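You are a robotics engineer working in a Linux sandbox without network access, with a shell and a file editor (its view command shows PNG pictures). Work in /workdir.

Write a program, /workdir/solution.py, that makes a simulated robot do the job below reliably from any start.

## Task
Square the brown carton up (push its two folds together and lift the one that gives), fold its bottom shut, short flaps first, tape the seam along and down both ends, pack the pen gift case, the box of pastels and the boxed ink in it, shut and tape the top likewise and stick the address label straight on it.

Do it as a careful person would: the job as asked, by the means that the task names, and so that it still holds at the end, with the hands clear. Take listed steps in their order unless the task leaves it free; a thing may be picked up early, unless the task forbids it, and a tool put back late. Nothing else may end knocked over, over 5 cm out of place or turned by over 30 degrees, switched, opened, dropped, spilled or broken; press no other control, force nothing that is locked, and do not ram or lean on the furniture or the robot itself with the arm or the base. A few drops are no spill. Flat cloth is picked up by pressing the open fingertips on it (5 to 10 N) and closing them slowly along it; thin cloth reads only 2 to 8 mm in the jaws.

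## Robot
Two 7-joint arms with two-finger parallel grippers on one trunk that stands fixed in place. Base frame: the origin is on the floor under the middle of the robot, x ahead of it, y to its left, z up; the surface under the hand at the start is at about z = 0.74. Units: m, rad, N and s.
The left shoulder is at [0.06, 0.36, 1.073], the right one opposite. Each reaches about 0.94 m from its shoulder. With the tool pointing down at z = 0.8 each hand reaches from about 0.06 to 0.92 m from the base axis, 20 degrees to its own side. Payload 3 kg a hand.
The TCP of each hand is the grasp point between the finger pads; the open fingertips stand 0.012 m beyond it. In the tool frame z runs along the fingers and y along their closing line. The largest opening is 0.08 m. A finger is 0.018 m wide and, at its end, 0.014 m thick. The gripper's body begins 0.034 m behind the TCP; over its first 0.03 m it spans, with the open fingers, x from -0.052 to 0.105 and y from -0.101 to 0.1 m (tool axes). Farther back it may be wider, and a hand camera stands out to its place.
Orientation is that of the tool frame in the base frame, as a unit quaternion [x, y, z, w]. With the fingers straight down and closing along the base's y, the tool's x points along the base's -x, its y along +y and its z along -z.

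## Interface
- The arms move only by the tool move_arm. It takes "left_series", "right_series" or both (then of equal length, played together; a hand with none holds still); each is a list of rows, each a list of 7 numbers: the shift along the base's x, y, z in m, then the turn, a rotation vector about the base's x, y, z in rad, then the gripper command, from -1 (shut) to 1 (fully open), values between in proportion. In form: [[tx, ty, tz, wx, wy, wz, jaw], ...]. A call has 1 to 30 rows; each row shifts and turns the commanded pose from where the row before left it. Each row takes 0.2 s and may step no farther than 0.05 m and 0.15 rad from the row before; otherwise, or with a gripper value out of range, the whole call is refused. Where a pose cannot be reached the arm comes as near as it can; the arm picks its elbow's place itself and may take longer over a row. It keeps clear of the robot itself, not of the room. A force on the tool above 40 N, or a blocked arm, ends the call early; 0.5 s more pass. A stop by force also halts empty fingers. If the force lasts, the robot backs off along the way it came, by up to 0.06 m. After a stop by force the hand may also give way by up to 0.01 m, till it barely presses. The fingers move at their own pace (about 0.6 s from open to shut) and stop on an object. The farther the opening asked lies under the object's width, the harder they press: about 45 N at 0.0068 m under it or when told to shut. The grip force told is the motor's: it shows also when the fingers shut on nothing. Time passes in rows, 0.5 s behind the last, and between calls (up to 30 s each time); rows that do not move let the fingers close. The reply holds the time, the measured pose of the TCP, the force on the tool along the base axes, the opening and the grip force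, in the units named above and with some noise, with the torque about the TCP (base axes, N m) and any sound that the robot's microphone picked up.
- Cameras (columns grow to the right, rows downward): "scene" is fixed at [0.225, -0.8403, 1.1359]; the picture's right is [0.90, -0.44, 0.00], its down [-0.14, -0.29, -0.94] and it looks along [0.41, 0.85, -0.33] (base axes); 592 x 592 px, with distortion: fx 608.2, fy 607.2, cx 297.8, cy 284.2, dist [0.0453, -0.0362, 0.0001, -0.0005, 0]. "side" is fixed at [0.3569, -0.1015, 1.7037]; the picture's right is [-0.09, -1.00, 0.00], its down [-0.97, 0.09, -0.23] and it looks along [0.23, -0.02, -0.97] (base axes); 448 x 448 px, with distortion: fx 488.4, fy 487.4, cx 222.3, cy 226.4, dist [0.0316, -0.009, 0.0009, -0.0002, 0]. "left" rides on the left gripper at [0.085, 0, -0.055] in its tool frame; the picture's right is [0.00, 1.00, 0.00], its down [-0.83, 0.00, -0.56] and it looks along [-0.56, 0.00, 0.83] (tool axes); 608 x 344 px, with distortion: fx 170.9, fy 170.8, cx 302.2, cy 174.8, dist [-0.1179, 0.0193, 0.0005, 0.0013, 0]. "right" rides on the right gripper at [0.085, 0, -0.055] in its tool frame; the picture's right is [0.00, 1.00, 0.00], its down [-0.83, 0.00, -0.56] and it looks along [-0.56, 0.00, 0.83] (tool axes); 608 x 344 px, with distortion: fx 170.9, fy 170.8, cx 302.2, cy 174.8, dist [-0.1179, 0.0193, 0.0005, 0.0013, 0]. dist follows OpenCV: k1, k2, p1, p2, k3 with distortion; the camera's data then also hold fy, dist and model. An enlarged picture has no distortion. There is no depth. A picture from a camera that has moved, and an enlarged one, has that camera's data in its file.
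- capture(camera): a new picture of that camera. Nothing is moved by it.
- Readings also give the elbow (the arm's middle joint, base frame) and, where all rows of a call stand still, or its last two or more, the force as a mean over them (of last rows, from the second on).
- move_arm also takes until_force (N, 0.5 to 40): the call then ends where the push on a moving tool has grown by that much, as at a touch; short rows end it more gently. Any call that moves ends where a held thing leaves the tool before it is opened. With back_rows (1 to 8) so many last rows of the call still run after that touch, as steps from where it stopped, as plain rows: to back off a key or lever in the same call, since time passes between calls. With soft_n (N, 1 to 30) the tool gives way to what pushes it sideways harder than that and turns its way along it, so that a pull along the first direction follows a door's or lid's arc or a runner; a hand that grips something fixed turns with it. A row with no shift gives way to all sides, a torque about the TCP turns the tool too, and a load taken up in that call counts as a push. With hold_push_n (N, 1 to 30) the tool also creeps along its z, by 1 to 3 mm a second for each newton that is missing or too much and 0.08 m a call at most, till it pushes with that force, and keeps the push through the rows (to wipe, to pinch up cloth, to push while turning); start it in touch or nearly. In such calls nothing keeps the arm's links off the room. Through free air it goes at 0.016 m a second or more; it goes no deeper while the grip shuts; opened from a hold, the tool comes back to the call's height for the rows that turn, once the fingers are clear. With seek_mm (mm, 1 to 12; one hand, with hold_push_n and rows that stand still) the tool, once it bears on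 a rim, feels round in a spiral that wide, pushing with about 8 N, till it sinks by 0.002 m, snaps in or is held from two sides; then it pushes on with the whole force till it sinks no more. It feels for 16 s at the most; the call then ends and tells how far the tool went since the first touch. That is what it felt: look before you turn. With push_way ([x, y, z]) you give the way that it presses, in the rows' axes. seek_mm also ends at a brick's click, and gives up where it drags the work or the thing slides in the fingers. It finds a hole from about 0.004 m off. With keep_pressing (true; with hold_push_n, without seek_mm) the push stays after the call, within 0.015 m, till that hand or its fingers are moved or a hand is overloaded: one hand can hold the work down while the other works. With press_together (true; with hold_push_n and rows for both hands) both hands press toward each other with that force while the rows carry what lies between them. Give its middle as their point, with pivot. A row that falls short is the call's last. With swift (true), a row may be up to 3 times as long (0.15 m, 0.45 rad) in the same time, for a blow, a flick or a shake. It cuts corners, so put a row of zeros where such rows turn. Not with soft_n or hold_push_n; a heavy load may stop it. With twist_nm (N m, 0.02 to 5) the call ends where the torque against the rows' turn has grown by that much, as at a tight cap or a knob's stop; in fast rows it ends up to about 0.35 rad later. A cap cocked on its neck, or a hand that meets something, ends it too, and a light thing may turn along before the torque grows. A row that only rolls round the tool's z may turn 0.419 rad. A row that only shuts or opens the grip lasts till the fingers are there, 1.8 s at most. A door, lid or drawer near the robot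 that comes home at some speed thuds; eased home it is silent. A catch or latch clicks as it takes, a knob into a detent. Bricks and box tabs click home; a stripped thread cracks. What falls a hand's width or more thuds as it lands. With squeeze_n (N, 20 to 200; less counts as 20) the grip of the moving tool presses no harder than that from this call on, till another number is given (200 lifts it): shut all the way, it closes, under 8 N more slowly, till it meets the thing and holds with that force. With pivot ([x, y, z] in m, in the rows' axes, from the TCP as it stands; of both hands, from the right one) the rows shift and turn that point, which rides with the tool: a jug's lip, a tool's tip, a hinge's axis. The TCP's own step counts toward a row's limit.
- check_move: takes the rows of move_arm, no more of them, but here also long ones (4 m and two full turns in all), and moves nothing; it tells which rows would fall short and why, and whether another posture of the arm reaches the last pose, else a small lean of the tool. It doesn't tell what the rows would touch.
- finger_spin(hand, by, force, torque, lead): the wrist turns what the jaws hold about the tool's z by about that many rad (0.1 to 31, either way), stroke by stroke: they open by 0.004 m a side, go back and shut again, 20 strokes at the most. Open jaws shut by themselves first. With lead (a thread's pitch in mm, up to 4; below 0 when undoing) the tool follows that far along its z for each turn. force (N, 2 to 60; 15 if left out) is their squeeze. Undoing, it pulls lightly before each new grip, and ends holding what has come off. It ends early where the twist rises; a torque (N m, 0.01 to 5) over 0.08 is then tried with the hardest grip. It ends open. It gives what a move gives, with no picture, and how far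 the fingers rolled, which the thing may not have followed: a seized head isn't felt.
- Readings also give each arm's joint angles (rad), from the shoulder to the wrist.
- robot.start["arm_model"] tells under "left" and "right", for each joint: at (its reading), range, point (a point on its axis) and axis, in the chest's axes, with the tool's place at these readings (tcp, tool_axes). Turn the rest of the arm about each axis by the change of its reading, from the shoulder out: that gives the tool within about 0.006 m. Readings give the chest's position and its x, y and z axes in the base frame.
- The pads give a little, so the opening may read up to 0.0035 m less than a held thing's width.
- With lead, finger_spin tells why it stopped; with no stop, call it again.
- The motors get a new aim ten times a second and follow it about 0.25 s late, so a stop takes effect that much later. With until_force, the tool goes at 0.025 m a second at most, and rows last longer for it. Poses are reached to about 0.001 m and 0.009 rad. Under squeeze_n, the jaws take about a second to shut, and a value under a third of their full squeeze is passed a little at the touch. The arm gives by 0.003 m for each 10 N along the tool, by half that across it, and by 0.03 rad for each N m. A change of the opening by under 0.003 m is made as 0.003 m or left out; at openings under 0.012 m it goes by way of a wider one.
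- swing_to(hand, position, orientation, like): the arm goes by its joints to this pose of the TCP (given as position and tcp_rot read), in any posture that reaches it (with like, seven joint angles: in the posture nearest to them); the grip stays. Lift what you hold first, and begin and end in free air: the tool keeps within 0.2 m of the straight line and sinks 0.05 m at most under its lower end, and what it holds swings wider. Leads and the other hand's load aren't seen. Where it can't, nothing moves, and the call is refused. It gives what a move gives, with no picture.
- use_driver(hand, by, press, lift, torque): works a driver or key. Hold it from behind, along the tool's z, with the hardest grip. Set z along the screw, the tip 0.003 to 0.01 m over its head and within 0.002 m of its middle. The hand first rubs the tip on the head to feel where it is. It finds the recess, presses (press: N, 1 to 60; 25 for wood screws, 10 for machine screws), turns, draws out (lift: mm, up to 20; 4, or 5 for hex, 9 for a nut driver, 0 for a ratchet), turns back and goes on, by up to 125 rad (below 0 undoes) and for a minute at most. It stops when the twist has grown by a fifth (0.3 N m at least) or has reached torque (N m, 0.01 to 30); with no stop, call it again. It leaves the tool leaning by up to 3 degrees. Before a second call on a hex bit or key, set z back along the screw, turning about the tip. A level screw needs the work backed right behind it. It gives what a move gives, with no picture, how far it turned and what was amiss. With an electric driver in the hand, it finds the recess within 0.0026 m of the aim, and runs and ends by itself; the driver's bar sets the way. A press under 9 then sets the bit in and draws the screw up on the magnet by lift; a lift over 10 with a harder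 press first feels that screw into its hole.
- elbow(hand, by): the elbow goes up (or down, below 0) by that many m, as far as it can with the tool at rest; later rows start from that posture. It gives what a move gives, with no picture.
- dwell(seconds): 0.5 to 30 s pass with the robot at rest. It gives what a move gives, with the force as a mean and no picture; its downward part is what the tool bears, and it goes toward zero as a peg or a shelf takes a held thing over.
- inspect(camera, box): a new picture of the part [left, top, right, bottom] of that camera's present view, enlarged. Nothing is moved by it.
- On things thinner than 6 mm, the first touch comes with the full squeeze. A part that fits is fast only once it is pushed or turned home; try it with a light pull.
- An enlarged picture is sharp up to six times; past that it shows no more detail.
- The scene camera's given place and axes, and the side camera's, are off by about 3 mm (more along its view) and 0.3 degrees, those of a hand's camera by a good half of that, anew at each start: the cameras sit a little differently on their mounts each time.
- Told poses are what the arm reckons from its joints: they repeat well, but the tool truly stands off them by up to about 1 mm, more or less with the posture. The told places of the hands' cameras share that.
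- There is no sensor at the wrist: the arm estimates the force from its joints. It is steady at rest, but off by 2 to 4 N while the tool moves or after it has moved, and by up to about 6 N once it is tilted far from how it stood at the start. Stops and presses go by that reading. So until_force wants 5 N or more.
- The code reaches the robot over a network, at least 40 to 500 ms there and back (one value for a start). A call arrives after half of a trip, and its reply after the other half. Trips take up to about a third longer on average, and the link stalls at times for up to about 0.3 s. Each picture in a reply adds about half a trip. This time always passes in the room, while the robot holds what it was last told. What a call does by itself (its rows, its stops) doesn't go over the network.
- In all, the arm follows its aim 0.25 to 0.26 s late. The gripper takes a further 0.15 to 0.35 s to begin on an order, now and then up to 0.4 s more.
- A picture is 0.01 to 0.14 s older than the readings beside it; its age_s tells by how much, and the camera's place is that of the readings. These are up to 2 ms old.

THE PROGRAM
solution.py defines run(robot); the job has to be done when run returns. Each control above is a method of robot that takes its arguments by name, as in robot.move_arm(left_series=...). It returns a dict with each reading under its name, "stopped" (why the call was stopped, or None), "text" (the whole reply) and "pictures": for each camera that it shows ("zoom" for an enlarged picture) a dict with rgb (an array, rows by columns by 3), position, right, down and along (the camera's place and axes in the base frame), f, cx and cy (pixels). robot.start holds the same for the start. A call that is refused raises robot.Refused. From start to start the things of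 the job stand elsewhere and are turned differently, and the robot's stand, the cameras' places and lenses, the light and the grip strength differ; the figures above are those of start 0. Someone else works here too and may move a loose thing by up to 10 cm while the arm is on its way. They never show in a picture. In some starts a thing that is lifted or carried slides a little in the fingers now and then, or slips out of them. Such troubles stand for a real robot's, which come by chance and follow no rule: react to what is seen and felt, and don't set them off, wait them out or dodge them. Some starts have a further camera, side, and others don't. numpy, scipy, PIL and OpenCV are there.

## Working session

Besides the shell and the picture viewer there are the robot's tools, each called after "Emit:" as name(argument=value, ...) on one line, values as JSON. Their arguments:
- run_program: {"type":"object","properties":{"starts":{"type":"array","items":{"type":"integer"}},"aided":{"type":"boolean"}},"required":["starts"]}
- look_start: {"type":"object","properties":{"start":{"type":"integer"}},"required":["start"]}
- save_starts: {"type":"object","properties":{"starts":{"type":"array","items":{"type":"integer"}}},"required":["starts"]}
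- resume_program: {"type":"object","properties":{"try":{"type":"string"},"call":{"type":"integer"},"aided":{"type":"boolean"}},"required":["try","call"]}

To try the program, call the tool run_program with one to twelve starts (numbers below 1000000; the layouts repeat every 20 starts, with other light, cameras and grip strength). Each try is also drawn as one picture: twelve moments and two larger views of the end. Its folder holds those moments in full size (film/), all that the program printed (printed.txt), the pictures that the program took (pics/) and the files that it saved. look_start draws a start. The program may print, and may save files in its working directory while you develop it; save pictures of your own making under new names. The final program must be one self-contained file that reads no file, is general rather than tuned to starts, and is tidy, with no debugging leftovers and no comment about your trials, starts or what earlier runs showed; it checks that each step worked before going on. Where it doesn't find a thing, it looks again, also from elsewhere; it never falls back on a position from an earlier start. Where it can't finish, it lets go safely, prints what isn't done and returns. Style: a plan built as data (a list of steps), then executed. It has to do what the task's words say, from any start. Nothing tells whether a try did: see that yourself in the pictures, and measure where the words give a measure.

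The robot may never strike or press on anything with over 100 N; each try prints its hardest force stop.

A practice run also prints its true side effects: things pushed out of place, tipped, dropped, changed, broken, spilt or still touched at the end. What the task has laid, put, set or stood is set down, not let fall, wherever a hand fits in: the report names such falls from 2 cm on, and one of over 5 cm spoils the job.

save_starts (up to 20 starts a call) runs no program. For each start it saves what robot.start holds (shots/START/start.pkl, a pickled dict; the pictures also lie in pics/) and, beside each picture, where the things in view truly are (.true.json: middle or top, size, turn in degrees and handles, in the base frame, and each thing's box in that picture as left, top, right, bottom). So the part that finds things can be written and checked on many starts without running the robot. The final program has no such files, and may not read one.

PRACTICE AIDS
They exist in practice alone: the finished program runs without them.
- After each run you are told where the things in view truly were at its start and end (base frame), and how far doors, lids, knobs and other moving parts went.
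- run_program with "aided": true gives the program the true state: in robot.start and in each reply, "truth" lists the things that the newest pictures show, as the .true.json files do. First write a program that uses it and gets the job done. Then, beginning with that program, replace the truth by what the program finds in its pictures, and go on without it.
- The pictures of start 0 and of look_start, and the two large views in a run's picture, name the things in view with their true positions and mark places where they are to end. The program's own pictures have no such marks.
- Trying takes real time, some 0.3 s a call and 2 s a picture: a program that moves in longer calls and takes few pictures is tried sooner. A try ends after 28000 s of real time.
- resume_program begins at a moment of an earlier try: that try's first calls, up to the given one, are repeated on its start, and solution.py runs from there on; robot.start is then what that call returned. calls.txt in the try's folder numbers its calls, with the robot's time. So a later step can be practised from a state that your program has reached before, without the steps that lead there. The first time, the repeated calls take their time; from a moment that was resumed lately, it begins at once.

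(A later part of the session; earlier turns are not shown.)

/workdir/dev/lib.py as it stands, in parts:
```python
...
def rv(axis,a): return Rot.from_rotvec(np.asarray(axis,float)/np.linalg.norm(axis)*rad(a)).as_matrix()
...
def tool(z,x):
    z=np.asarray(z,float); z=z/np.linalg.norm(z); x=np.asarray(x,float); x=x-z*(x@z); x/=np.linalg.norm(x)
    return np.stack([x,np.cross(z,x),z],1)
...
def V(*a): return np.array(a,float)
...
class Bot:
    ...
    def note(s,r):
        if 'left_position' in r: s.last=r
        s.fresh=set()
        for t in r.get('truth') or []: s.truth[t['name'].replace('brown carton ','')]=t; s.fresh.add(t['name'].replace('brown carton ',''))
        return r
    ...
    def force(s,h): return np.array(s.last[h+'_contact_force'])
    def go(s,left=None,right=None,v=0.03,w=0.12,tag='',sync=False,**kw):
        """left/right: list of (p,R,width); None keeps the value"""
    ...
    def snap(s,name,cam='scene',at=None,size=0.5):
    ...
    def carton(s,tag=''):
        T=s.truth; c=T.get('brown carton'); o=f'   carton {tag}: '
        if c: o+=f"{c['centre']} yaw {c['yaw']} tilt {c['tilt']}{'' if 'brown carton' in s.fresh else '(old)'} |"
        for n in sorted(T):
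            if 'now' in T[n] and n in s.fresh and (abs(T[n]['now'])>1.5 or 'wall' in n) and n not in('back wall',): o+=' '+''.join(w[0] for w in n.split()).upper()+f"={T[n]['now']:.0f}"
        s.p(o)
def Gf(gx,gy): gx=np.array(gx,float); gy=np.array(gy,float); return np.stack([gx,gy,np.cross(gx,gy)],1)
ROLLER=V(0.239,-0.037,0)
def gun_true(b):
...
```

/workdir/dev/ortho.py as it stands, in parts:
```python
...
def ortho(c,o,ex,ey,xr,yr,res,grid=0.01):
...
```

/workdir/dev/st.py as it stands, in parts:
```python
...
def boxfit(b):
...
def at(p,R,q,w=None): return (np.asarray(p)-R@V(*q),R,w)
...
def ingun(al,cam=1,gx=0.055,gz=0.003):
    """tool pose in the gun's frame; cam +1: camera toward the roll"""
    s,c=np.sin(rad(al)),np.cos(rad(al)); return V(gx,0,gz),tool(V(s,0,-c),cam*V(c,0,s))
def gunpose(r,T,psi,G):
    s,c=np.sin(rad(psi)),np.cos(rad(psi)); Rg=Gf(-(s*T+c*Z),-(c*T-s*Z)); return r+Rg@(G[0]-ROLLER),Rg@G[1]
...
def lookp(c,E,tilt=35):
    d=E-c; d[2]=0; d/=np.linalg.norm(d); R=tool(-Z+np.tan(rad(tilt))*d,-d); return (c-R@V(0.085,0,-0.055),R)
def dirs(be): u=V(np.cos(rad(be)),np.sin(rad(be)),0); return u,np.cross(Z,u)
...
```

Emit:
resume_program(try="061_start15", call=135, aided=true)

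```text
start 15: the program ran to its end; ended at 363 s after 19 calls; force stops 0; side effects: parcel gun is still touched; picture: runs/069_start15/film.png
truly, at the start (base frame, m): brown carton middle [0.477, -0.254, 0.742], turned -92.0 degrees; pen gift case middle [0.391, 0.054, 0.753], turned -81.0 degrees; brown carton inside top [0.435, -0.253, 0.813], turned -92.0 degrees; box of pastels middle [0.493, 0.088, 0.752], turned -50.0 degrees; boxed ink middle [0.499, -0.033, 0.766], turned 167.0 degrees; address label middle [0.676, 0.021, 0.815], turned -76.0 degrees; brown carton back top flap middle [0.555, -0.398, 0.751], turned to 0.0 degrees (shut 90.0, open 0.0); brown carton right top flap middle [0.55, -0.432, 0.744], turned to -0.0 degrees (shut 90.0, open 0.0); brown carton back wall middle [0.471, -0.394, 0.751], turned to 178.0 degrees (shut 90.0, open 0.0); brown carton right wall middle [0.47, -0.429, 0.744], turned to 2.0 degrees (shut 90.0, open 0.0); blue tape gun middle [0.609, -0.6, 0.769], turned 2.0 degrees; label feeder middle [0.702, 0.027, 0.777], turned -76.0 degrees; brown carton back bottom flap middle [0.388, -0.391, 0.751], turned to 0.0 degrees (shut 90.0, open 0.0); brown carton right bottom flap middle [0.39, -0.426, 0.744], turned to -0.0 degrees (shut 90.0, open 0.0); brown carton front top flap middle [0.561, -0.258, 0.742], turned to 0.0 degrees (shut 90.0, open 0.0); carton leaflet middle [0.791, -0.285, 0.873], turned -90.0 degrees
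truly, at the end (base frame, m): brown carton middle [0.474, -0.135, 0.859], turned -155.0 degrees; pen gift case middle [0.391, 0.054, 0.753], turned -81.0 degrees; brown carton inside top [0.504, -0.2, 0.901], turned -155.0 degrees; box of pastels middle [0.493, 0.088, 0.752], turned -50.0 degrees; boxed ink middle [0.497, -0.028, 0.766], turned 168.0 degrees; address label middle [0.676, 0.021, 0.815], turned -76.0 degrees; blue tape gun middle [0.583, -0.318, 1.163], turned 84.0 degrees; brown carton front bottom flap middle [0.489, -0.168, 0.907], turned to 90.2 degrees (shut 90.0, open 0.0); brown carton left bottom flap middle [0.565, -0.171, 0.903], turned to 89.9 degrees (shut 90.0, open 0.0); brown carton back bottom flap middle [0.514, -0.235, 0.907], turned to 89.9 degrees (shut 90.0, open 0.0); brown carton right bottom flap middle [0.437, -0.232, 0.903], turned to 89.9 degrees (shut 90.0, open 0.0); brown carton left wall middle [0.598, -0.157, 0.859], turned to 87.8 degrees (shut 90.0, open 0.0); brown carton right wall middle [0.404, -0.246, 0.859], turned to 87.8 degrees (shut 90.0, open 0.0); brown carton front top flap middle [0.474, -0.135, 0.775], turned to 0.2 degrees (shut 90.0, open 0.0); brown carton back wall middle [0.529, -0.268, 0.859], turned to 92.2 degrees (shut 90.0, open 0.0); brown carton right top flap middle [0.404, -0.246, 0.779], turned to -0.0 degrees (shut 90.0, open 0.0)
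truly, parts that move: brown carton back top flap turns from 90 (shut) to 0 (open) degrees: 0 at the start, 0 to 3.4 on the way, 1.8 at the end; brown carton right top flap turns from 90 (shut) to 0 (open) degrees: -0 at the start, -0 to -0 on the way, -0 at the end; brown carton back wall turns from 90 (shut) to 0 (open) degrees: 178 at the start, 92.2 to 178 on the way, 92.2 at the end; brown carton right wall turns from 90 (shut) to 0 (open) degrees: 2 at the start, 2 to 87.8 on the way, 87.8 at the end; brown carton back bottom flap turns from 90 (shut) to 0 (open) degrees: 0 at the start, 0 to 89.9 on the way, 89.9 at the end; brown carton right bottom flap turns from 90 (shut) to 0 (open) degrees: -0 at the start, -0 to 89.9 on the way, 89.9 at the end; brown carton front top flap turns from 90 (shut) to 0 (open) degrees: 0 at the start, -1 to 0.6 on the way, 0.2 at the end; brown carton front bottom flap turns from 90 (shut) to 0 (open) degrees: 90 at the start, 90 to 90.2 on the way, 90.2 at the end
```

```bash
cd /workdir; dev/see 1 0.7 | grep -v carton;  tail -1 $(ls -d runs/* | tail -1)/calls.txt
```

```text
/workdir/runs/069_start15
[305] left on |L 527,-189,931 e0,0,1 0d F0,0,0 |R 304,-289,1055 e0,1,0 2d F1,2,2 o21.9/42
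[307] hold |L 527,-190,922 e0,-1,9 1d F-1,2,13 |R 304,-290,1055 e0,1,0 1d F2,1,2 o21.9/42
[309] edge |L 528,-190,922 e1,-1,9 1d F0,1,12 |R 298,-292,1055 e0,1,0 2d F2,2,2 o21.9/42
[313] round |L 528,-191,922 e1,-2,9 1d F-1,2,14 |R 252,-313,1006 e0,1,-1 0d F1,2,-7 o22.1/42
[315] in |L 530,-189,922 e3,0,9 1d F4,2,12 |R 262,-307,1006 e-4,1,-1 2d F-9,-1,-7 o22.1/43
[318] down |L 530,-189,922 e3,0,9 1d F4,2,12 |R 263,-307,977 e-3,1,-1 2d F-9,-2,-5 o22.2/42
[324] back |L 530,-189,922 e3,0,9 1d F3,2,11 |R 313,-285,1056 e-1,1,1 2d F1,3,0 o21.9/42
[328] edge |L 530,-189,922 e3,0,9 1d F3,3,12 |R 286,-297,1044 e0,1,-1 0d F1,3,-6 o22.1/42
[335] corner |L 530,-189,922 e3,0,9 1d F3,2,12 |R 263,-308,1007 e-3,0,0 2d F-7,-1,-6 o22.1/42
[337] down |L 530,-189,922 e3,0,9 1d F3,2,12 |R 263,-307,978 e-3,1,0 2d F-7,0,-6 o22.1/42
[344] back |L 530,-189,922 e3,0,9 1d F2,2,11 |R 313,-285,1057 e-1,2,2 1d F1,1,1 o22.1/41
[350] down |L 530,-188,922 e3,1,9 1d F1,4,12 |R 267,-308,962 e1,0,4 5d F3,0,11 o27.8/42
[352] lean |L 530,-188,922 e3,1,9 1d F3,3,11 |R 279,-301,986 e0,1,4 6d F0,1,12 o28.3/42
[354] lean |L 530,-188,922 e3,1,9 1d F2,5,12 |R 307,-289,1006 e1,1,6 7d F0,0,16 o31.0/42
[356]  |L 530,-188,922 e3,1,9 1d F3,4,12 |R 293,-294,1002 e1,2,5 7d F4,2,15 o31.8/42
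[358]  |L 527,-189,971 e0,0,0 0d F-1,1,-2 |R 309,-287,1127 e0,1,1 0d F-1,3,-7 o22.1/42
[362]  |L 476,-79,1022 e-1,0,1 0d F0,1,-3 |R 566,-334,1190 e1,2,-1 0d F-1,1,-8 o22.1/42 heard:snap
154 362.5 s inspect
```

View /workdir/tmp/v.png

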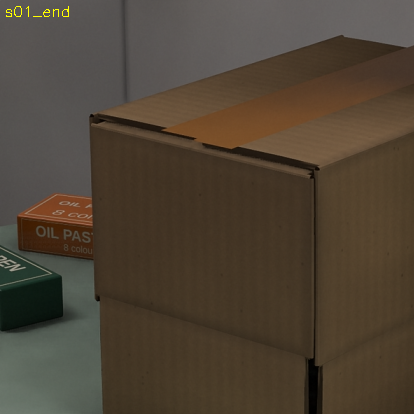

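```bash
cd /workdir; cat > solution.py <<'EOF'
import sys; sys.path.insert(0,'/workdir/dev')
from st import *
@guard
def run(b):
    M=V(0.4985,-0.202,0.859); u,v=dirs(204.5); T=u; top=M[2]+0.0496; G=ingun(0,-1,0.06,0); C=V(M[0],M[1],top)
    P=lambda a,z,psi,s=0:gunpose(C+a*T+z*Z+s*v,T,psi,G)
    E=C+0.108*T
    p,R=lookp(E-0.22*v+0.01*Z,E); b.go(left=[(p+0.1*Z,R,0.08),(p,)],right=P(0.1,0.004,50)); boxfit(b)
    def look(n):
        c=b.snap(n,cam='left',at=E+0.01*Z,size=0.12)
        im=ortho({k:(np.array(x) if isinstance(x,list) else x) for k,x in c.items()},C-0.025*v,-T,Z,(-0.16,-0.06),(-0.04,0.06),0.0002)
        Image.fromarray(im).save(f's{b.n:02d}_{n}.png'); b.p(b.truth['blue tape gun']['handles'],b.truth['blue tape gun']['centre'])
    look('a100')
    b.go(right=P(0.108,0.004,55),v=0.002,tag='edge'); look('a108')
    b.go(right=P(0.113,0.0,65),v=0.002,w=0.04,tag='c'); look('a113')
    b.go(right=P(0.116,-0.02,65),v=0.002,w=0.04,tag='c'); look('z20'); boxfit(b)
EOF
```

```text
(no output)
```

Emit:
resume_program(try="061_start15", call=135, aided=true)

```text
start 15: the program ran to its end; ended at 323 s after 13 calls; force stops 0; side effects: parcel gun is still touched; picture: runs/070_start15/film.png
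truly, at the start (base frame, m): brown carton middle [0.477, -0.254, 0.742], turned -92.0 degrees; pen gift case middle [0.391, 0.054, 0.753], turned -81.0 degrees; brown carton inside top [0.435, -0.253, 0.813], turned -92.0 degrees; box of pastels middle [0.493, 0.088, 0.752], turned -50.0 degrees; boxed ink middle [0.499, -0.033, 0.766], turned 167.0 degrees; address label middle [0.676, 0.021, 0.815], turned -76.0 degrees; brown carton back top flap middle [0.555, -0.398, 0.751], turned to 0.0 degrees (shut 90.0, open 0.0); brown carton right top flap middle [0.55, -0.432, 0.744], turned to -0.0 degrees (shut 90.0, open 0.0); brown carton back wall middle [0.471, -0.394, 0.751], turned to 178.0 degrees (shut 90.0, open 0.0); brown carton right wall middle [0.47, -0.429, 0.744], turned to 2.0 degrees (shut 90.0, open 0.0); blue tape gun middle [0.609, -0.6, 0.769], turned 2.0 degrees; label feeder middle [0.702, 0.027, 0.777], turned -76.0 degrees; brown carton back bottom flap middle [0.388, -0.391, 0.751], turned to 0.0 degrees (shut 90.0, open 0.0); brown carton right bottom flap middle [0.39, -0.426, 0.744], turned to -0.0 degrees (shut 90.0, open 0.0); brown carton front top flap middle [0.561, -0.258, 0.742], turned to 0.0 degrees (shut 90.0, open 0.0); carton leaflet middle [0.791, -0.285, 0.873], turned -90.0 degrees
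truly, at the end (base frame, m): brown carton middle [0.475, -0.132, 0.859], turned -155.0 degrees; pen gift case middle [0.391, 0.054, 0.753], turned -81.0 degrees; brown carton inside top [0.505, -0.197, 0.901], turned -155.0 degrees; boxed ink middle [0.497, -0.028, 0.766], turned 168.0 degrees; address label middle [0.676, 0.021, 0.815], turned -76.0 degrees; blue tape gun middle [0.293, -0.291, 0.997], turned 29.0 degrees; brown carton right bottom flap middle [0.438, -0.229, 0.903], turned to 89.7 degrees (shut 90.0, open 0.0); brown carton right wall middle [0.405, -0.243, 0.859], turned to 87.8 degrees (shut 90.0, open 0.0); brown carton front bottom flap middle [0.49, -0.164, 0.907], turned to 90.0 degrees (shut 90.0, open 0.0); brown carton right top flap middle [0.405, -0.242, 0.779], turned to -0.0 degrees (shut 90.0, open 0.0); brown carton back bottom flap middle [0.515, -0.232, 0.907], turned to 89.9 degrees (shut 90.0, open 0.0); brown carton front top flap middle [0.476, -0.133, 0.775], turned to 1.4 degrees (shut 90.0, open 0.0); brown carton left bottom flap middle [0.567, -0.167, 0.903], turned to 89.7 degrees (shut 90.0, open 0.0); brown carton back wall middle [0.53, -0.265, 0.859], turned to 92.2 degrees (shut 90.0, open 0.0); brown carton left wall middle [0.6, -0.154, 0.859], turned to 87.8 degrees (shut 90.0, open 0.0); brown carton back top flap middle [0.53, -0.264, 0.775], turned to 0.3 degrees (shut 90.0, open 0.0)
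truly, parts that move: brown carton back top flap turns from 90 (shut) to 0 (open) degrees: 0 at the start, 0 to 0.3 on the way, 0.3 at the end; brown carton right top flap turns from 90 (shut) to 0 (open) degrees: -0 at the start, -0 to -0 on the way, -0 at the end; brown carton back wall turns from 90 (shut) to 0 (open) degrees: 178 at the start, 92.2 to 178 on the way, 92.2 at the end; brown carton right wall turns from 90 (shut) to 0 (open) degrees: 2 at the start, 2 to 87.8 on the way, 87.8 at the end; brown carton back bottom flap turns from 90 (shut) to 0 (open) degrees: 0 at the start, 0 to 89.9 on the way, 89.9 at the end; brown carton right bottom flap turns from 90 (shut) to 0 (open) degrees: -0 at the start, -0 to 89.7 on the way, 89.7 at the end; brown carton front top flap turns from 90 (shut) to 0 (open) degrees: 0 at the start, 0 to 1.4 on the way, 1.4 at the end; brown carton front bottom flap turns from 90 (shut) to 0 (open) degrees: 90 at the start, 90 to 90 on the way, 90 at the end
```

```bash
cd /workdir; dev/see 4 0.9
```

```text
/workdir/runs/070_start15
[306]  |L 351,-140,923 e0,-1,0 0d F1,2,-2 |R 304,-290,1056 e-1,1,0 1d F1,2,2 o21.9/42
   box M[ 0.498 -0.202  0.859] a[-0.91 -0.41  0.  ] b[ 0.41 -0.91 -0.  ] th87.9 1e-06
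[[0.261, -0.308, 1.094]] [0.337, -0.274, 1.049]
[311] edge |R 285,-298,1045 e-1,1,-1 1d F1,2,2 o21.9/42
[[0.24, -0.318, 1.078]] [0.32, -0.283, 1.041]
[317] c |R 262,-309,1015 e0,0,-3 2d F2,0,-8 o22.1/42
[[0.216, -0.335, 1.041]] [0.296, -0.291, 1.015]
[322] c |R 259,-309,996 e0,2,-2 1d F0,1,-7 o22.1/42
[[0.212, -0.335, 1.022]] [0.293, -0.291, 0.997]
   box M[ 0.502 -0.198  0.859] a[-0.91 -0.41  0.  ] b[ 0.41 -0.91 -0.  ] th87.9 2e-06
```

View /workdir/tmp/v.png

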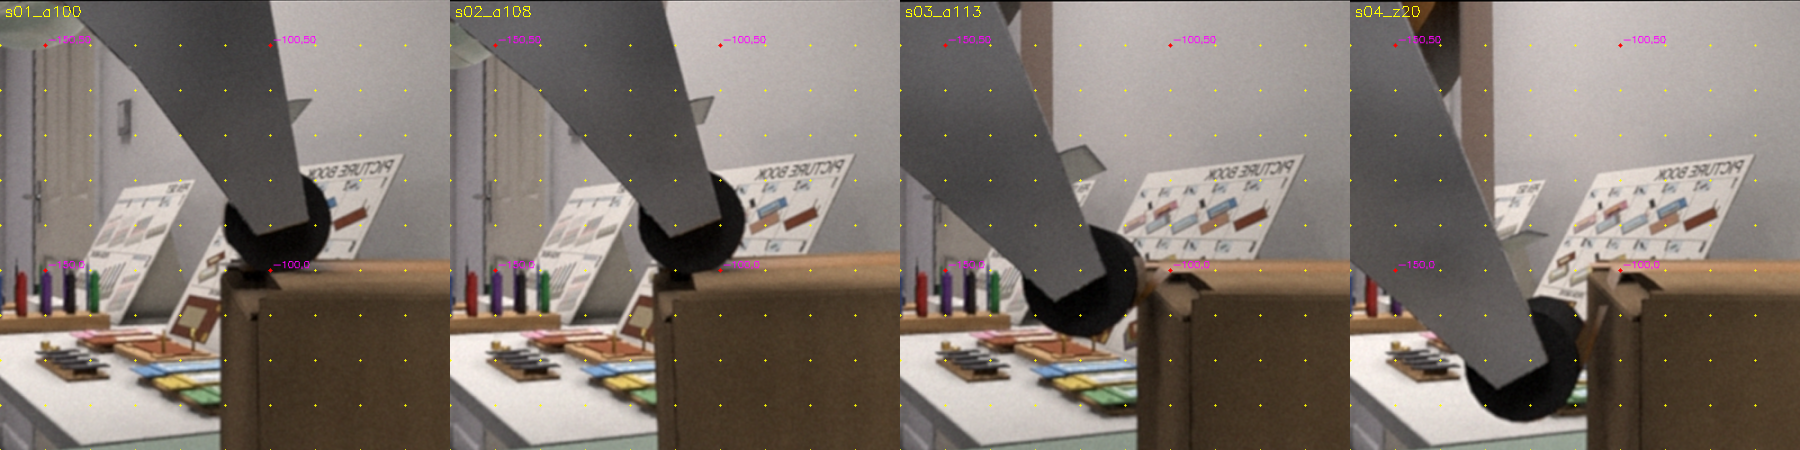

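```bash
cd /workdir; sed -i 's/ROLLER=V(0.239,-0.037/ROLLER=V(0.234,-0.039/' dev/lib.py; sed -n '122,130p' runs/061*/calls.txt; cat > solution.py <<'EOF'
import sys; sys.path.insert(0,'/workdir/dev')
from st import *
@guard
def run(b):
    M=V(0.4985,-0.202,0.859); u,v=dirs(204.5); T=u; top=M[2]+0.0496; G=ingun(0,-1,0.06,0); C=V(M[0],M[1],top)
    P=lambda a,z,psi=8,s=0:gunpose(C+a*T+z*Z+s*v,T,psi,G)
    p,R=lookp(C-0.2*v+0.06*Z,C,20); b.go(left=[(p+0.05*Z,R,0.08),(p,)],right=(None,))
    def look(n,a):
        c=b.snap(n,cam='left',at=C+a*T,size=0.16)
    a=-0.085; z=0.0095
    def roll(a0,n,step):
        out=[]
        for k in range(1,n+1):
            r=b.r.move_arm(right_series=[[*map(float,T*step),0,0,0,-1]]); b.note(r); out.append(f"{(a0+k*step)*1000:.0f}:{r['right_contact_force'][2]:.0f}"+('R' if r.get('heard') else ''))
        b.cmd['right']=P(a0+n*step,z); b.p(*out); return a0+n*step
    b.go(right=P(a,z),v=0.004,w=0.04,tag='start')
    a=roll(a,10,0.005); look('first',a)
    for gap in(0.014,0.028):
        b.go(right=[P(a,0.018),P(a+gap,0.018),P(a+gap,z)],v=0.004,tag=f'gap {gap}'); a+=gap
        a=roll(a,6,0.007); look('gap',a)
    b.go(right=P(a,0.04),v=0.005,tag='lift'); look('lift',a)
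EOF
```

```text
122 273.2 s move_arm
123 277.1 s move_arm
124 279.7 s move_arm
125 282.1 s move_arm
126 282.5 s inspect
127 285.9 s move_arm
128 286.2 s capture
129 290.3 s move_arm
130 290.7 s capture
```

Emit:
resume_program(try="061_start15", call=128, aided=true)

```text
start 15: the program ran to its end; ended at 331 s after 36 calls; force stops 0; side effects: parcel gun is still touched; picture: runs/071_start15/film.png
truly, at the start (base frame, m): brown carton middle [0.477, -0.254, 0.742], turned -92.0 degrees; pen gift case middle [0.391, 0.054, 0.753], turned -81.0 degrees; brown carton inside top [0.435, -0.253, 0.813], turned -92.0 degrees; box of pastels middle [0.493, 0.088, 0.752], turned -50.0 degrees; boxed ink middle [0.499, -0.033, 0.766], turned 167.0 degrees; address label middle [0.676, 0.021, 0.815], turned -76.0 degrees; brown carton back top flap middle [0.555, -0.398, 0.751], turned to 0.0 degrees (shut 90.0, open 0.0); brown carton right top flap middle [0.55, -0.432, 0.744], turned to -0.0 degrees (shut 90.0, open 0.0); brown carton back wall middle [0.471, -0.394, 0.751], turned to 178.0 degrees (shut 90.0, open 0.0); brown carton right wall middle [0.47, -0.429, 0.744], turned to 2.0 degrees (shut 90.0, open 0.0); blue tape gun middle [0.609, -0.6, 0.769], turned 2.0 degrees; label feeder middle [0.702, 0.027, 0.777], turned -76.0 degrees; brown carton back bottom flap middle [0.388, -0.391, 0.751], turned to 0.0 degrees (shut 90.0, open 0.0); brown carton right bottom flap middle [0.39, -0.426, 0.744], turned to -0.0 degrees (shut 90.0, open 0.0); brown carton front top flap middle [0.561, -0.258, 0.742], turned to 0.0 degrees (shut 90.0, open 0.0); carton leaflet middle [0.791, -0.285, 0.873], turned -90.0 degrees
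truly, at the end (base frame, m): brown carton middle [0.471, -0.135, 0.859], turned -155.0 degrees; pen gift case middle [0.391, 0.054, 0.753], turned -81.0 degrees; brown carton inside top [0.5, -0.2, 0.901], turned -155.0 degrees; box of pastels middle [0.493, 0.088, 0.752], turned -50.0 degrees; boxed ink middle [0.497, -0.028, 0.766], turned 168.0 degrees; address label middle [0.676, 0.021, 0.815], turned -76.0 degrees; blue tape gun middle [0.449, -0.225, 1.094], turned 21.0 degrees; brown carton front bottom flap middle [0.485, -0.167, 0.907], turned to 90.4 degrees (shut 90.0, open 0.0); brown carton left bottom flap middle [0.562, -0.17, 0.903], turned to 90.0 degrees (shut 90.0, open 0.0); brown carton right bottom flap middle [0.434, -0.232, 0.903], turned to 90.1 degrees (shut 90.0, open 0.0); brown carton back bottom flap middle [0.511, -0.235, 0.907], turned to 90.3 degrees (shut 90.0, open 0.0); brown carton right wall middle [0.401, -0.246, 0.859], turned to 87.8 degrees (shut 90.0, open 0.0); brown carton left wall middle [0.595, -0.157, 0.859], turned to 87.8 degrees (shut 90.0, open 0.0); brown carton front top flap middle [0.471, -0.136, 0.775], turned to 1.3 degrees (shut 90.0, open 0.0); brown carton back wall middle [0.526, -0.268, 0.859], turned to 92.2 degrees (shut 90.0, open 0.0); brown carton right top flap middle [0.401, -0.245, 0.779], turned to -0.0 degrees (shut 90.0, open 0.0)
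truly, parts that move: brown carton back top flap turns from 90 (shut) to 0 (open) degrees: 0 at the start, 0 to 2.7 on the way, 2 at the end; brown carton right top flap turns from 90 (shut) to 0 (open) degrees: -0 at the start, -0 to -0 on the way, -0 at the end; brown carton back wall turns from 90 (shut) to 0 (open) degrees: 178 at the start, 92 to 178 on the way, 92.2 at the end; brown carton right wall turns from 90 (shut) to 0 (open) degrees: 2 at the start, 2 to 88 on the way, 87.8 at the end; brown carton back bottom flap turns from 90 (shut) to 0 (open) degrees: 0 at the start, 0 to 90.4 on the way, 90.3 at the end; brown carton right bottom flap turns from 90 (shut) to 0 (open) degrees: -0 at the start, -0 to 90.5 on the way, 90.1 at the end; brown carton front top flap turns from 90 (shut) to 0 (open) degrees: 0 at the start, 0 to 1.4 on the way, 1.3 at the end; brown carton front bottom flap turns from 90 (shut) to 0 (open) degrees: 90.3 at the start, 87 to 90.4 on the way, 90.4 at the end
```

```bash
cd /workdir; dev/see 2 1
```

```text
/workdir/runs/071_start15
[291]  |L 456,-110,946 e0,0,0 0d F-2,0,0 |R 617,-148,1094 e0,0,0 0d F2,3,3 o22.1/42
[294] start |R 589,-161,1098 e0,0,2 0d F0,3,8 o22.1/42
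-80:7R -75:8 -70:7 -65:8 -60:8R -55:8 -50:7 -45:7R -40:8 -35:9
[308] gap 0.014 |R 532,-188,1098 e1,-1,2 0d F1,2,9 o22.1/42 heard:rip
-14:9 -7:9R -0:9 7:9 14:8R 21:9
[320] gap 0.028 |R 468,-217,1098 e1,-1,2 0d F2,1,10 o22.1/42 heard:rip
56:8 63:9R 70:9 77:10 84:8R 91:8
[329] lift |R 429,-235,1124 e1,-1,-3 0d F-1,2,-7 o22.1/42
```

View /workdir/tmp/v.png

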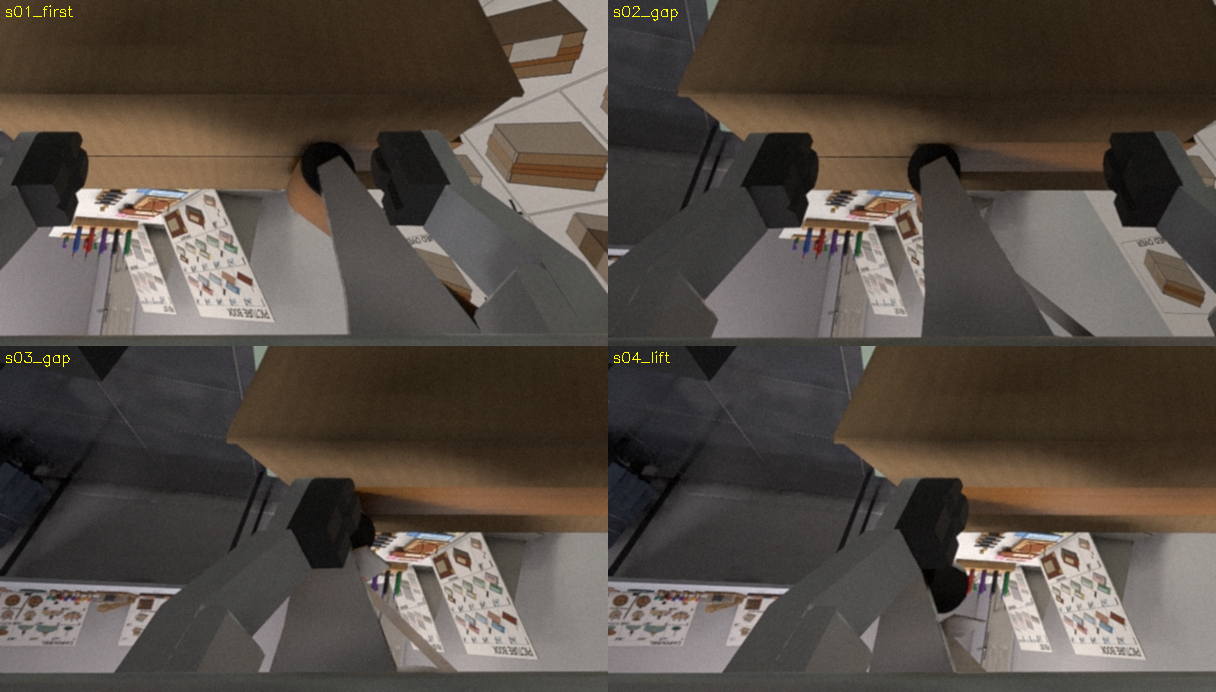

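```bash
cd /workdir; cat > solution.py <<'EOF'
import sys; sys.path.insert(0,'/workdir/dev')
from st import *
@guard
def run(b):
    M=V(0.4985,-0.202,0.859); u,v=dirs(204.5); T=u; top=M[2]+0.0496; G=ingun(0,-1,0.06,0); C=V(M[0],M[1],top)
    P=lambda a,z,psi,s=0:gunpose(C+a*T+z*Z+s*v,T,psi,G)
    H=lambda up:at(M-0.04*u+(0.0496+up)*Z,rv(v,-6)@tool(-Z,u),(0,0,0.012),0.06)
    b.go(left=[H(0.08),H(0.01)],right=P(0.1,0.005,50),v=0.02,tag='left on'); b.go(left=H(-0.01),right=(None,),v=0.004,tag='hold')
    hold=dict(left=H(-0.01)); show=b.show; b.show=lambda *a,**k:None
    way=[(104,5,50),(108,5,50),(111,5,50),(113.5,4.5,51),(115.5,3,53),(117,1,55),(117.5,-2,57),(116.5,-5,60),(115,-8,63),(114,-12,65)]+[(114,z,68) for z in range(-17,-63,-5)]
    for a,z,psi in way:
        r=b.go(right=P(a/1000,z/1000,psi),v=0.003,w=0.04,**hold); F=b.force('right')-V(0,2,-7); FL=b.force('left')
        b.p(a,z,psi,f"T{F@T:.0f} Z{F[2]:.0f} L{FL@T:.0f} o{r['right_opening']*1000:.1f}",r.get('heard') or '')
    b.show=show
    b.go(right=P(0.121,-0.062,55),v=0.008,w=0.06,tag='lean',**hold)
    b.go(right=P(0.124,-0.066,42),v=0.008,w=0.06,tag='lean',**hold)
    b.go(right=P(0.14,-0.07,42),v=0.004,**hold)
    b.go(right=[P(0.14,0.05,35)],left=H(0.05),v=0.02)
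    b.go(right=[P(0.0,0.1,10,0.15)],left=(b.cmd['left'][0]+0.05*Z-0.12*v,),v=0.02)
    b.snap('end',at=M+0.1*u+0.02*Z,size=0.2); b.carton()
EOF
```

```text
(no output)
```

Emit:
resume_program(try="061_start15", call=135, aided=true)

```text
start 15: the program ran to its end; ended at 348 s after 29 calls; force stops 0; side effects: parcel gun is still touched; picture: runs/072_start15/film.png
truly, at the start (base frame, m): brown carton middle [0.477, -0.254, 0.742], turned -92.0 degrees; pen gift case middle [0.391, 0.054, 0.753], turned -81.0 degrees; brown carton inside top [0.435, -0.253, 0.813], turned -92.0 degrees; box of pastels middle [0.493, 0.088, 0.752], turned -50.0 degrees; boxed ink middle [0.499, -0.033, 0.766], turned 167.0 degrees; address label middle [0.676, 0.021, 0.815], turned -76.0 degrees; brown carton back top flap middle [0.555, -0.398, 0.751], turned to 0.0 degrees (shut 90.0, open 0.0); brown carton right top flap middle [0.55, -0.432, 0.744], turned to -0.0 degrees (shut 90.0, open 0.0); brown carton back wall middle [0.471, -0.394, 0.751], turned to 178.0 degrees (shut 90.0, open 0.0); brown carton right wall middle [0.47, -0.429, 0.744], turned to 2.0 degrees (shut 90.0, open 0.0); blue tape gun middle [0.609, -0.6, 0.769], turned 2.0 degrees; label feeder middle [0.702, 0.027, 0.777], turned -76.0 degrees; brown carton back bottom flap middle [0.388, -0.391, 0.751], turned to 0.0 degrees (shut 90.0, open 0.0); brown carton right bottom flap middle [0.39, -0.426, 0.744], turned to -0.0 degrees (shut 90.0, open 0.0); brown carton front top flap middle [0.561, -0.258, 0.742], turned to 0.0 degrees (shut 90.0, open 0.0); carton leaflet middle [0.791, -0.285, 0.873], turned -90.0 degrees
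truly, at the end (base frame, m): brown carton middle [0.472, -0.135, 0.859], turned -155.0 degrees; pen gift case middle [0.391, 0.054, 0.753], turned -81.0 degrees; brown carton inside top [0.502, -0.2, 0.901], turned -155.0 degrees; box of pastels middle [0.493, 0.088, 0.752], turned -50.0 degrees; boxed ink middle [0.497, -0.028, 0.766], turned 168.0 degrees; address label middle [0.676, 0.021, 0.815], turned -76.0 degrees; blue tape gun middle [0.587, -0.325, 1.156], turned 39.0 degrees; brown carton front bottom flap middle [0.487, -0.168, 0.907], turned to 90.1 degrees (shut 90.0, open 0.0); brown carton left bottom flap middle [0.564, -0.171, 0.903], turned to 89.7 degrees (shut 90.0, open 0.0); brown carton back bottom flap middle [0.512, -0.236, 0.907], turned to 89.9 degrees (shut 90.0, open 0.0); brown carton right bottom flap middle [0.435, -0.232, 0.903], turned to 89.7 degrees (shut 90.0, open 0.0); brown carton left wall middle [0.597, -0.157, 0.859], turned to 87.8 degrees (shut 90.0, open 0.0); brown carton right wall middle [0.403, -0.246, 0.859], turned to 87.8 degrees (shut 90.0, open 0.0); brown carton front top flap middle [0.472, -0.135, 0.775], turned to 0.2 degrees (shut 90.0, open 0.0); brown carton back wall middle [0.527, -0.268, 0.859], turned to 92.2 degrees (shut 90.0, open 0.0); brown carton right top flap middle [0.403, -0.246, 0.779], turned to -0.0 degrees (shut 90.0, open 0.0)
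truly, parts that move: brown carton back top flap turns from 90 (shut) to 0 (open) degrees: 0 at the start, 0 to 3.2 on the way, 1.7 at the end; brown carton right top flap turns from 90 (shut) to 0 (open) degrees: -0 at the start, -0 to -0 on the way, -0 at the end; brown carton back wall turns from 90 (shut) to 0 (open) degrees: 178 at the start, 92.2 to 178 on the way, 92.2 at the end; brown carton right wall turns from 90 (shut) to 0 (open) degrees: 2 at the start, 2 to 87.8 on the way, 87.8 at the end; brown carton back bottom flap turns from 90 (shut) to 0 (open) degrees: 0 at the start, 0 to 89.9 on the way, 89.9 at the end; brown carton right bottom flap turns from 90 (shut) to 0 (open) degrees: -0 at the start, -0 to 89.7 on the way, 89.7 at the end; brown carton front top flap turns from 90 (shut) to 0 (open) degrees: 0 at the start, -0.8 to 0.6 on the way, 0.2 at the end; brown carton front bottom flap turns from 90 (shut) to 0 (open) degrees: 90 at the start, 90 to 90.1 on the way, 90.1 at the end
```

```bash
cd /workdir; dev/see 1 0.7;  tail -1 $(ls -d runs/* | tail -1)/calls.txt
```

```text
/workdir/runs/072_start15
[305] left on |L 536,-185,931 e0,-1,0 0d F0,1,0 |R 308,-288,1056 e-1,1,1 1d F0,2,0 o21.9/42
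[307] hold |L 537,-187,922 e1,-2,11 1d F-2,1,16 |R 308,-288,1056 e-1,0,1 1d F1,2,0 o21.9/42
104 5 50 T-1 Z7 L1 o21.9 
108 5 50 T-1 Z8 L1 o21.9 
111 5 50 T-1 Z7 L1 o21.9 
113.5 4.5 51 T1 Z9 L1 o21.9 
115.5 3 53 T4 Z4 L1 o21.9 
117 1 55 T3 Z4 L1 o21.9 
117.5 -2 57 T3 Z17 L1 o21.9 
116.5 -5 60 T0 Z2 L-1 o22.2 rip
115 -8 63 T3 Z0 L-1 o22.3 
114 -12 65 T4 Z1 L-1 o22.3 
114 -17 68 T4 Z0 L-1 o22.3 rip
114 -22 68 T4 Z1 L-1 o22.3 
114 -27 68 T5 Z1 L-1 o22.3 
114 -32 68 T5 Z1 L-1 o22.3 
114 -37 68 T4 Z1 L-1 o22.3 rip
114 -42 68 T6 Z1 L-1 o22.3 
114 -47 68 T4 Z1 L-1 o22.3 
114 -52 68 T4 Z0 L-1 o22.3 
114 -57 68 T7 Z0 L-2 o22.3 
114 -62 68 T5 Z0 L-1 o22.3 
[337] lean |L 538,-186,922 e2,-1,11 1d F0,2,15 |R 278,-302,979 e-1,0,1 0d F1,4,-8 o22.3/42
[339] lean |L 538,-186,922 e2,-1,11 1d F0,2,16 |R 305,-289,998 e-1,1,0 0d F-1,3,-7 o22.2/42
[341]  |L 538,-186,922 e2,-1,11 1d F0,2,15 |R 290,-296,994 e-2,0,0 0d F0,3,-7 o22.2/42
[343]  |L 536,-186,971 e0,-1,0 0d F0,1,-1 |R 308,-288,1124 e-1,0,0 0d F0,2,-7 o22.2/42 heard:snap
[347]  |L 486,-76,1021 e0,-1,1 0d F1,1,-2 |R 567,-335,1186 e-1,0,0 0d F0,2,-7 o22.1/42
   carton : [0.472, -0.135, 0.859] yaw -155.0 tilt 90 | BBF=90 FBF=90 LBF=90 LW=88 RBF=90 RW=88
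164 347.2 s inspect
```

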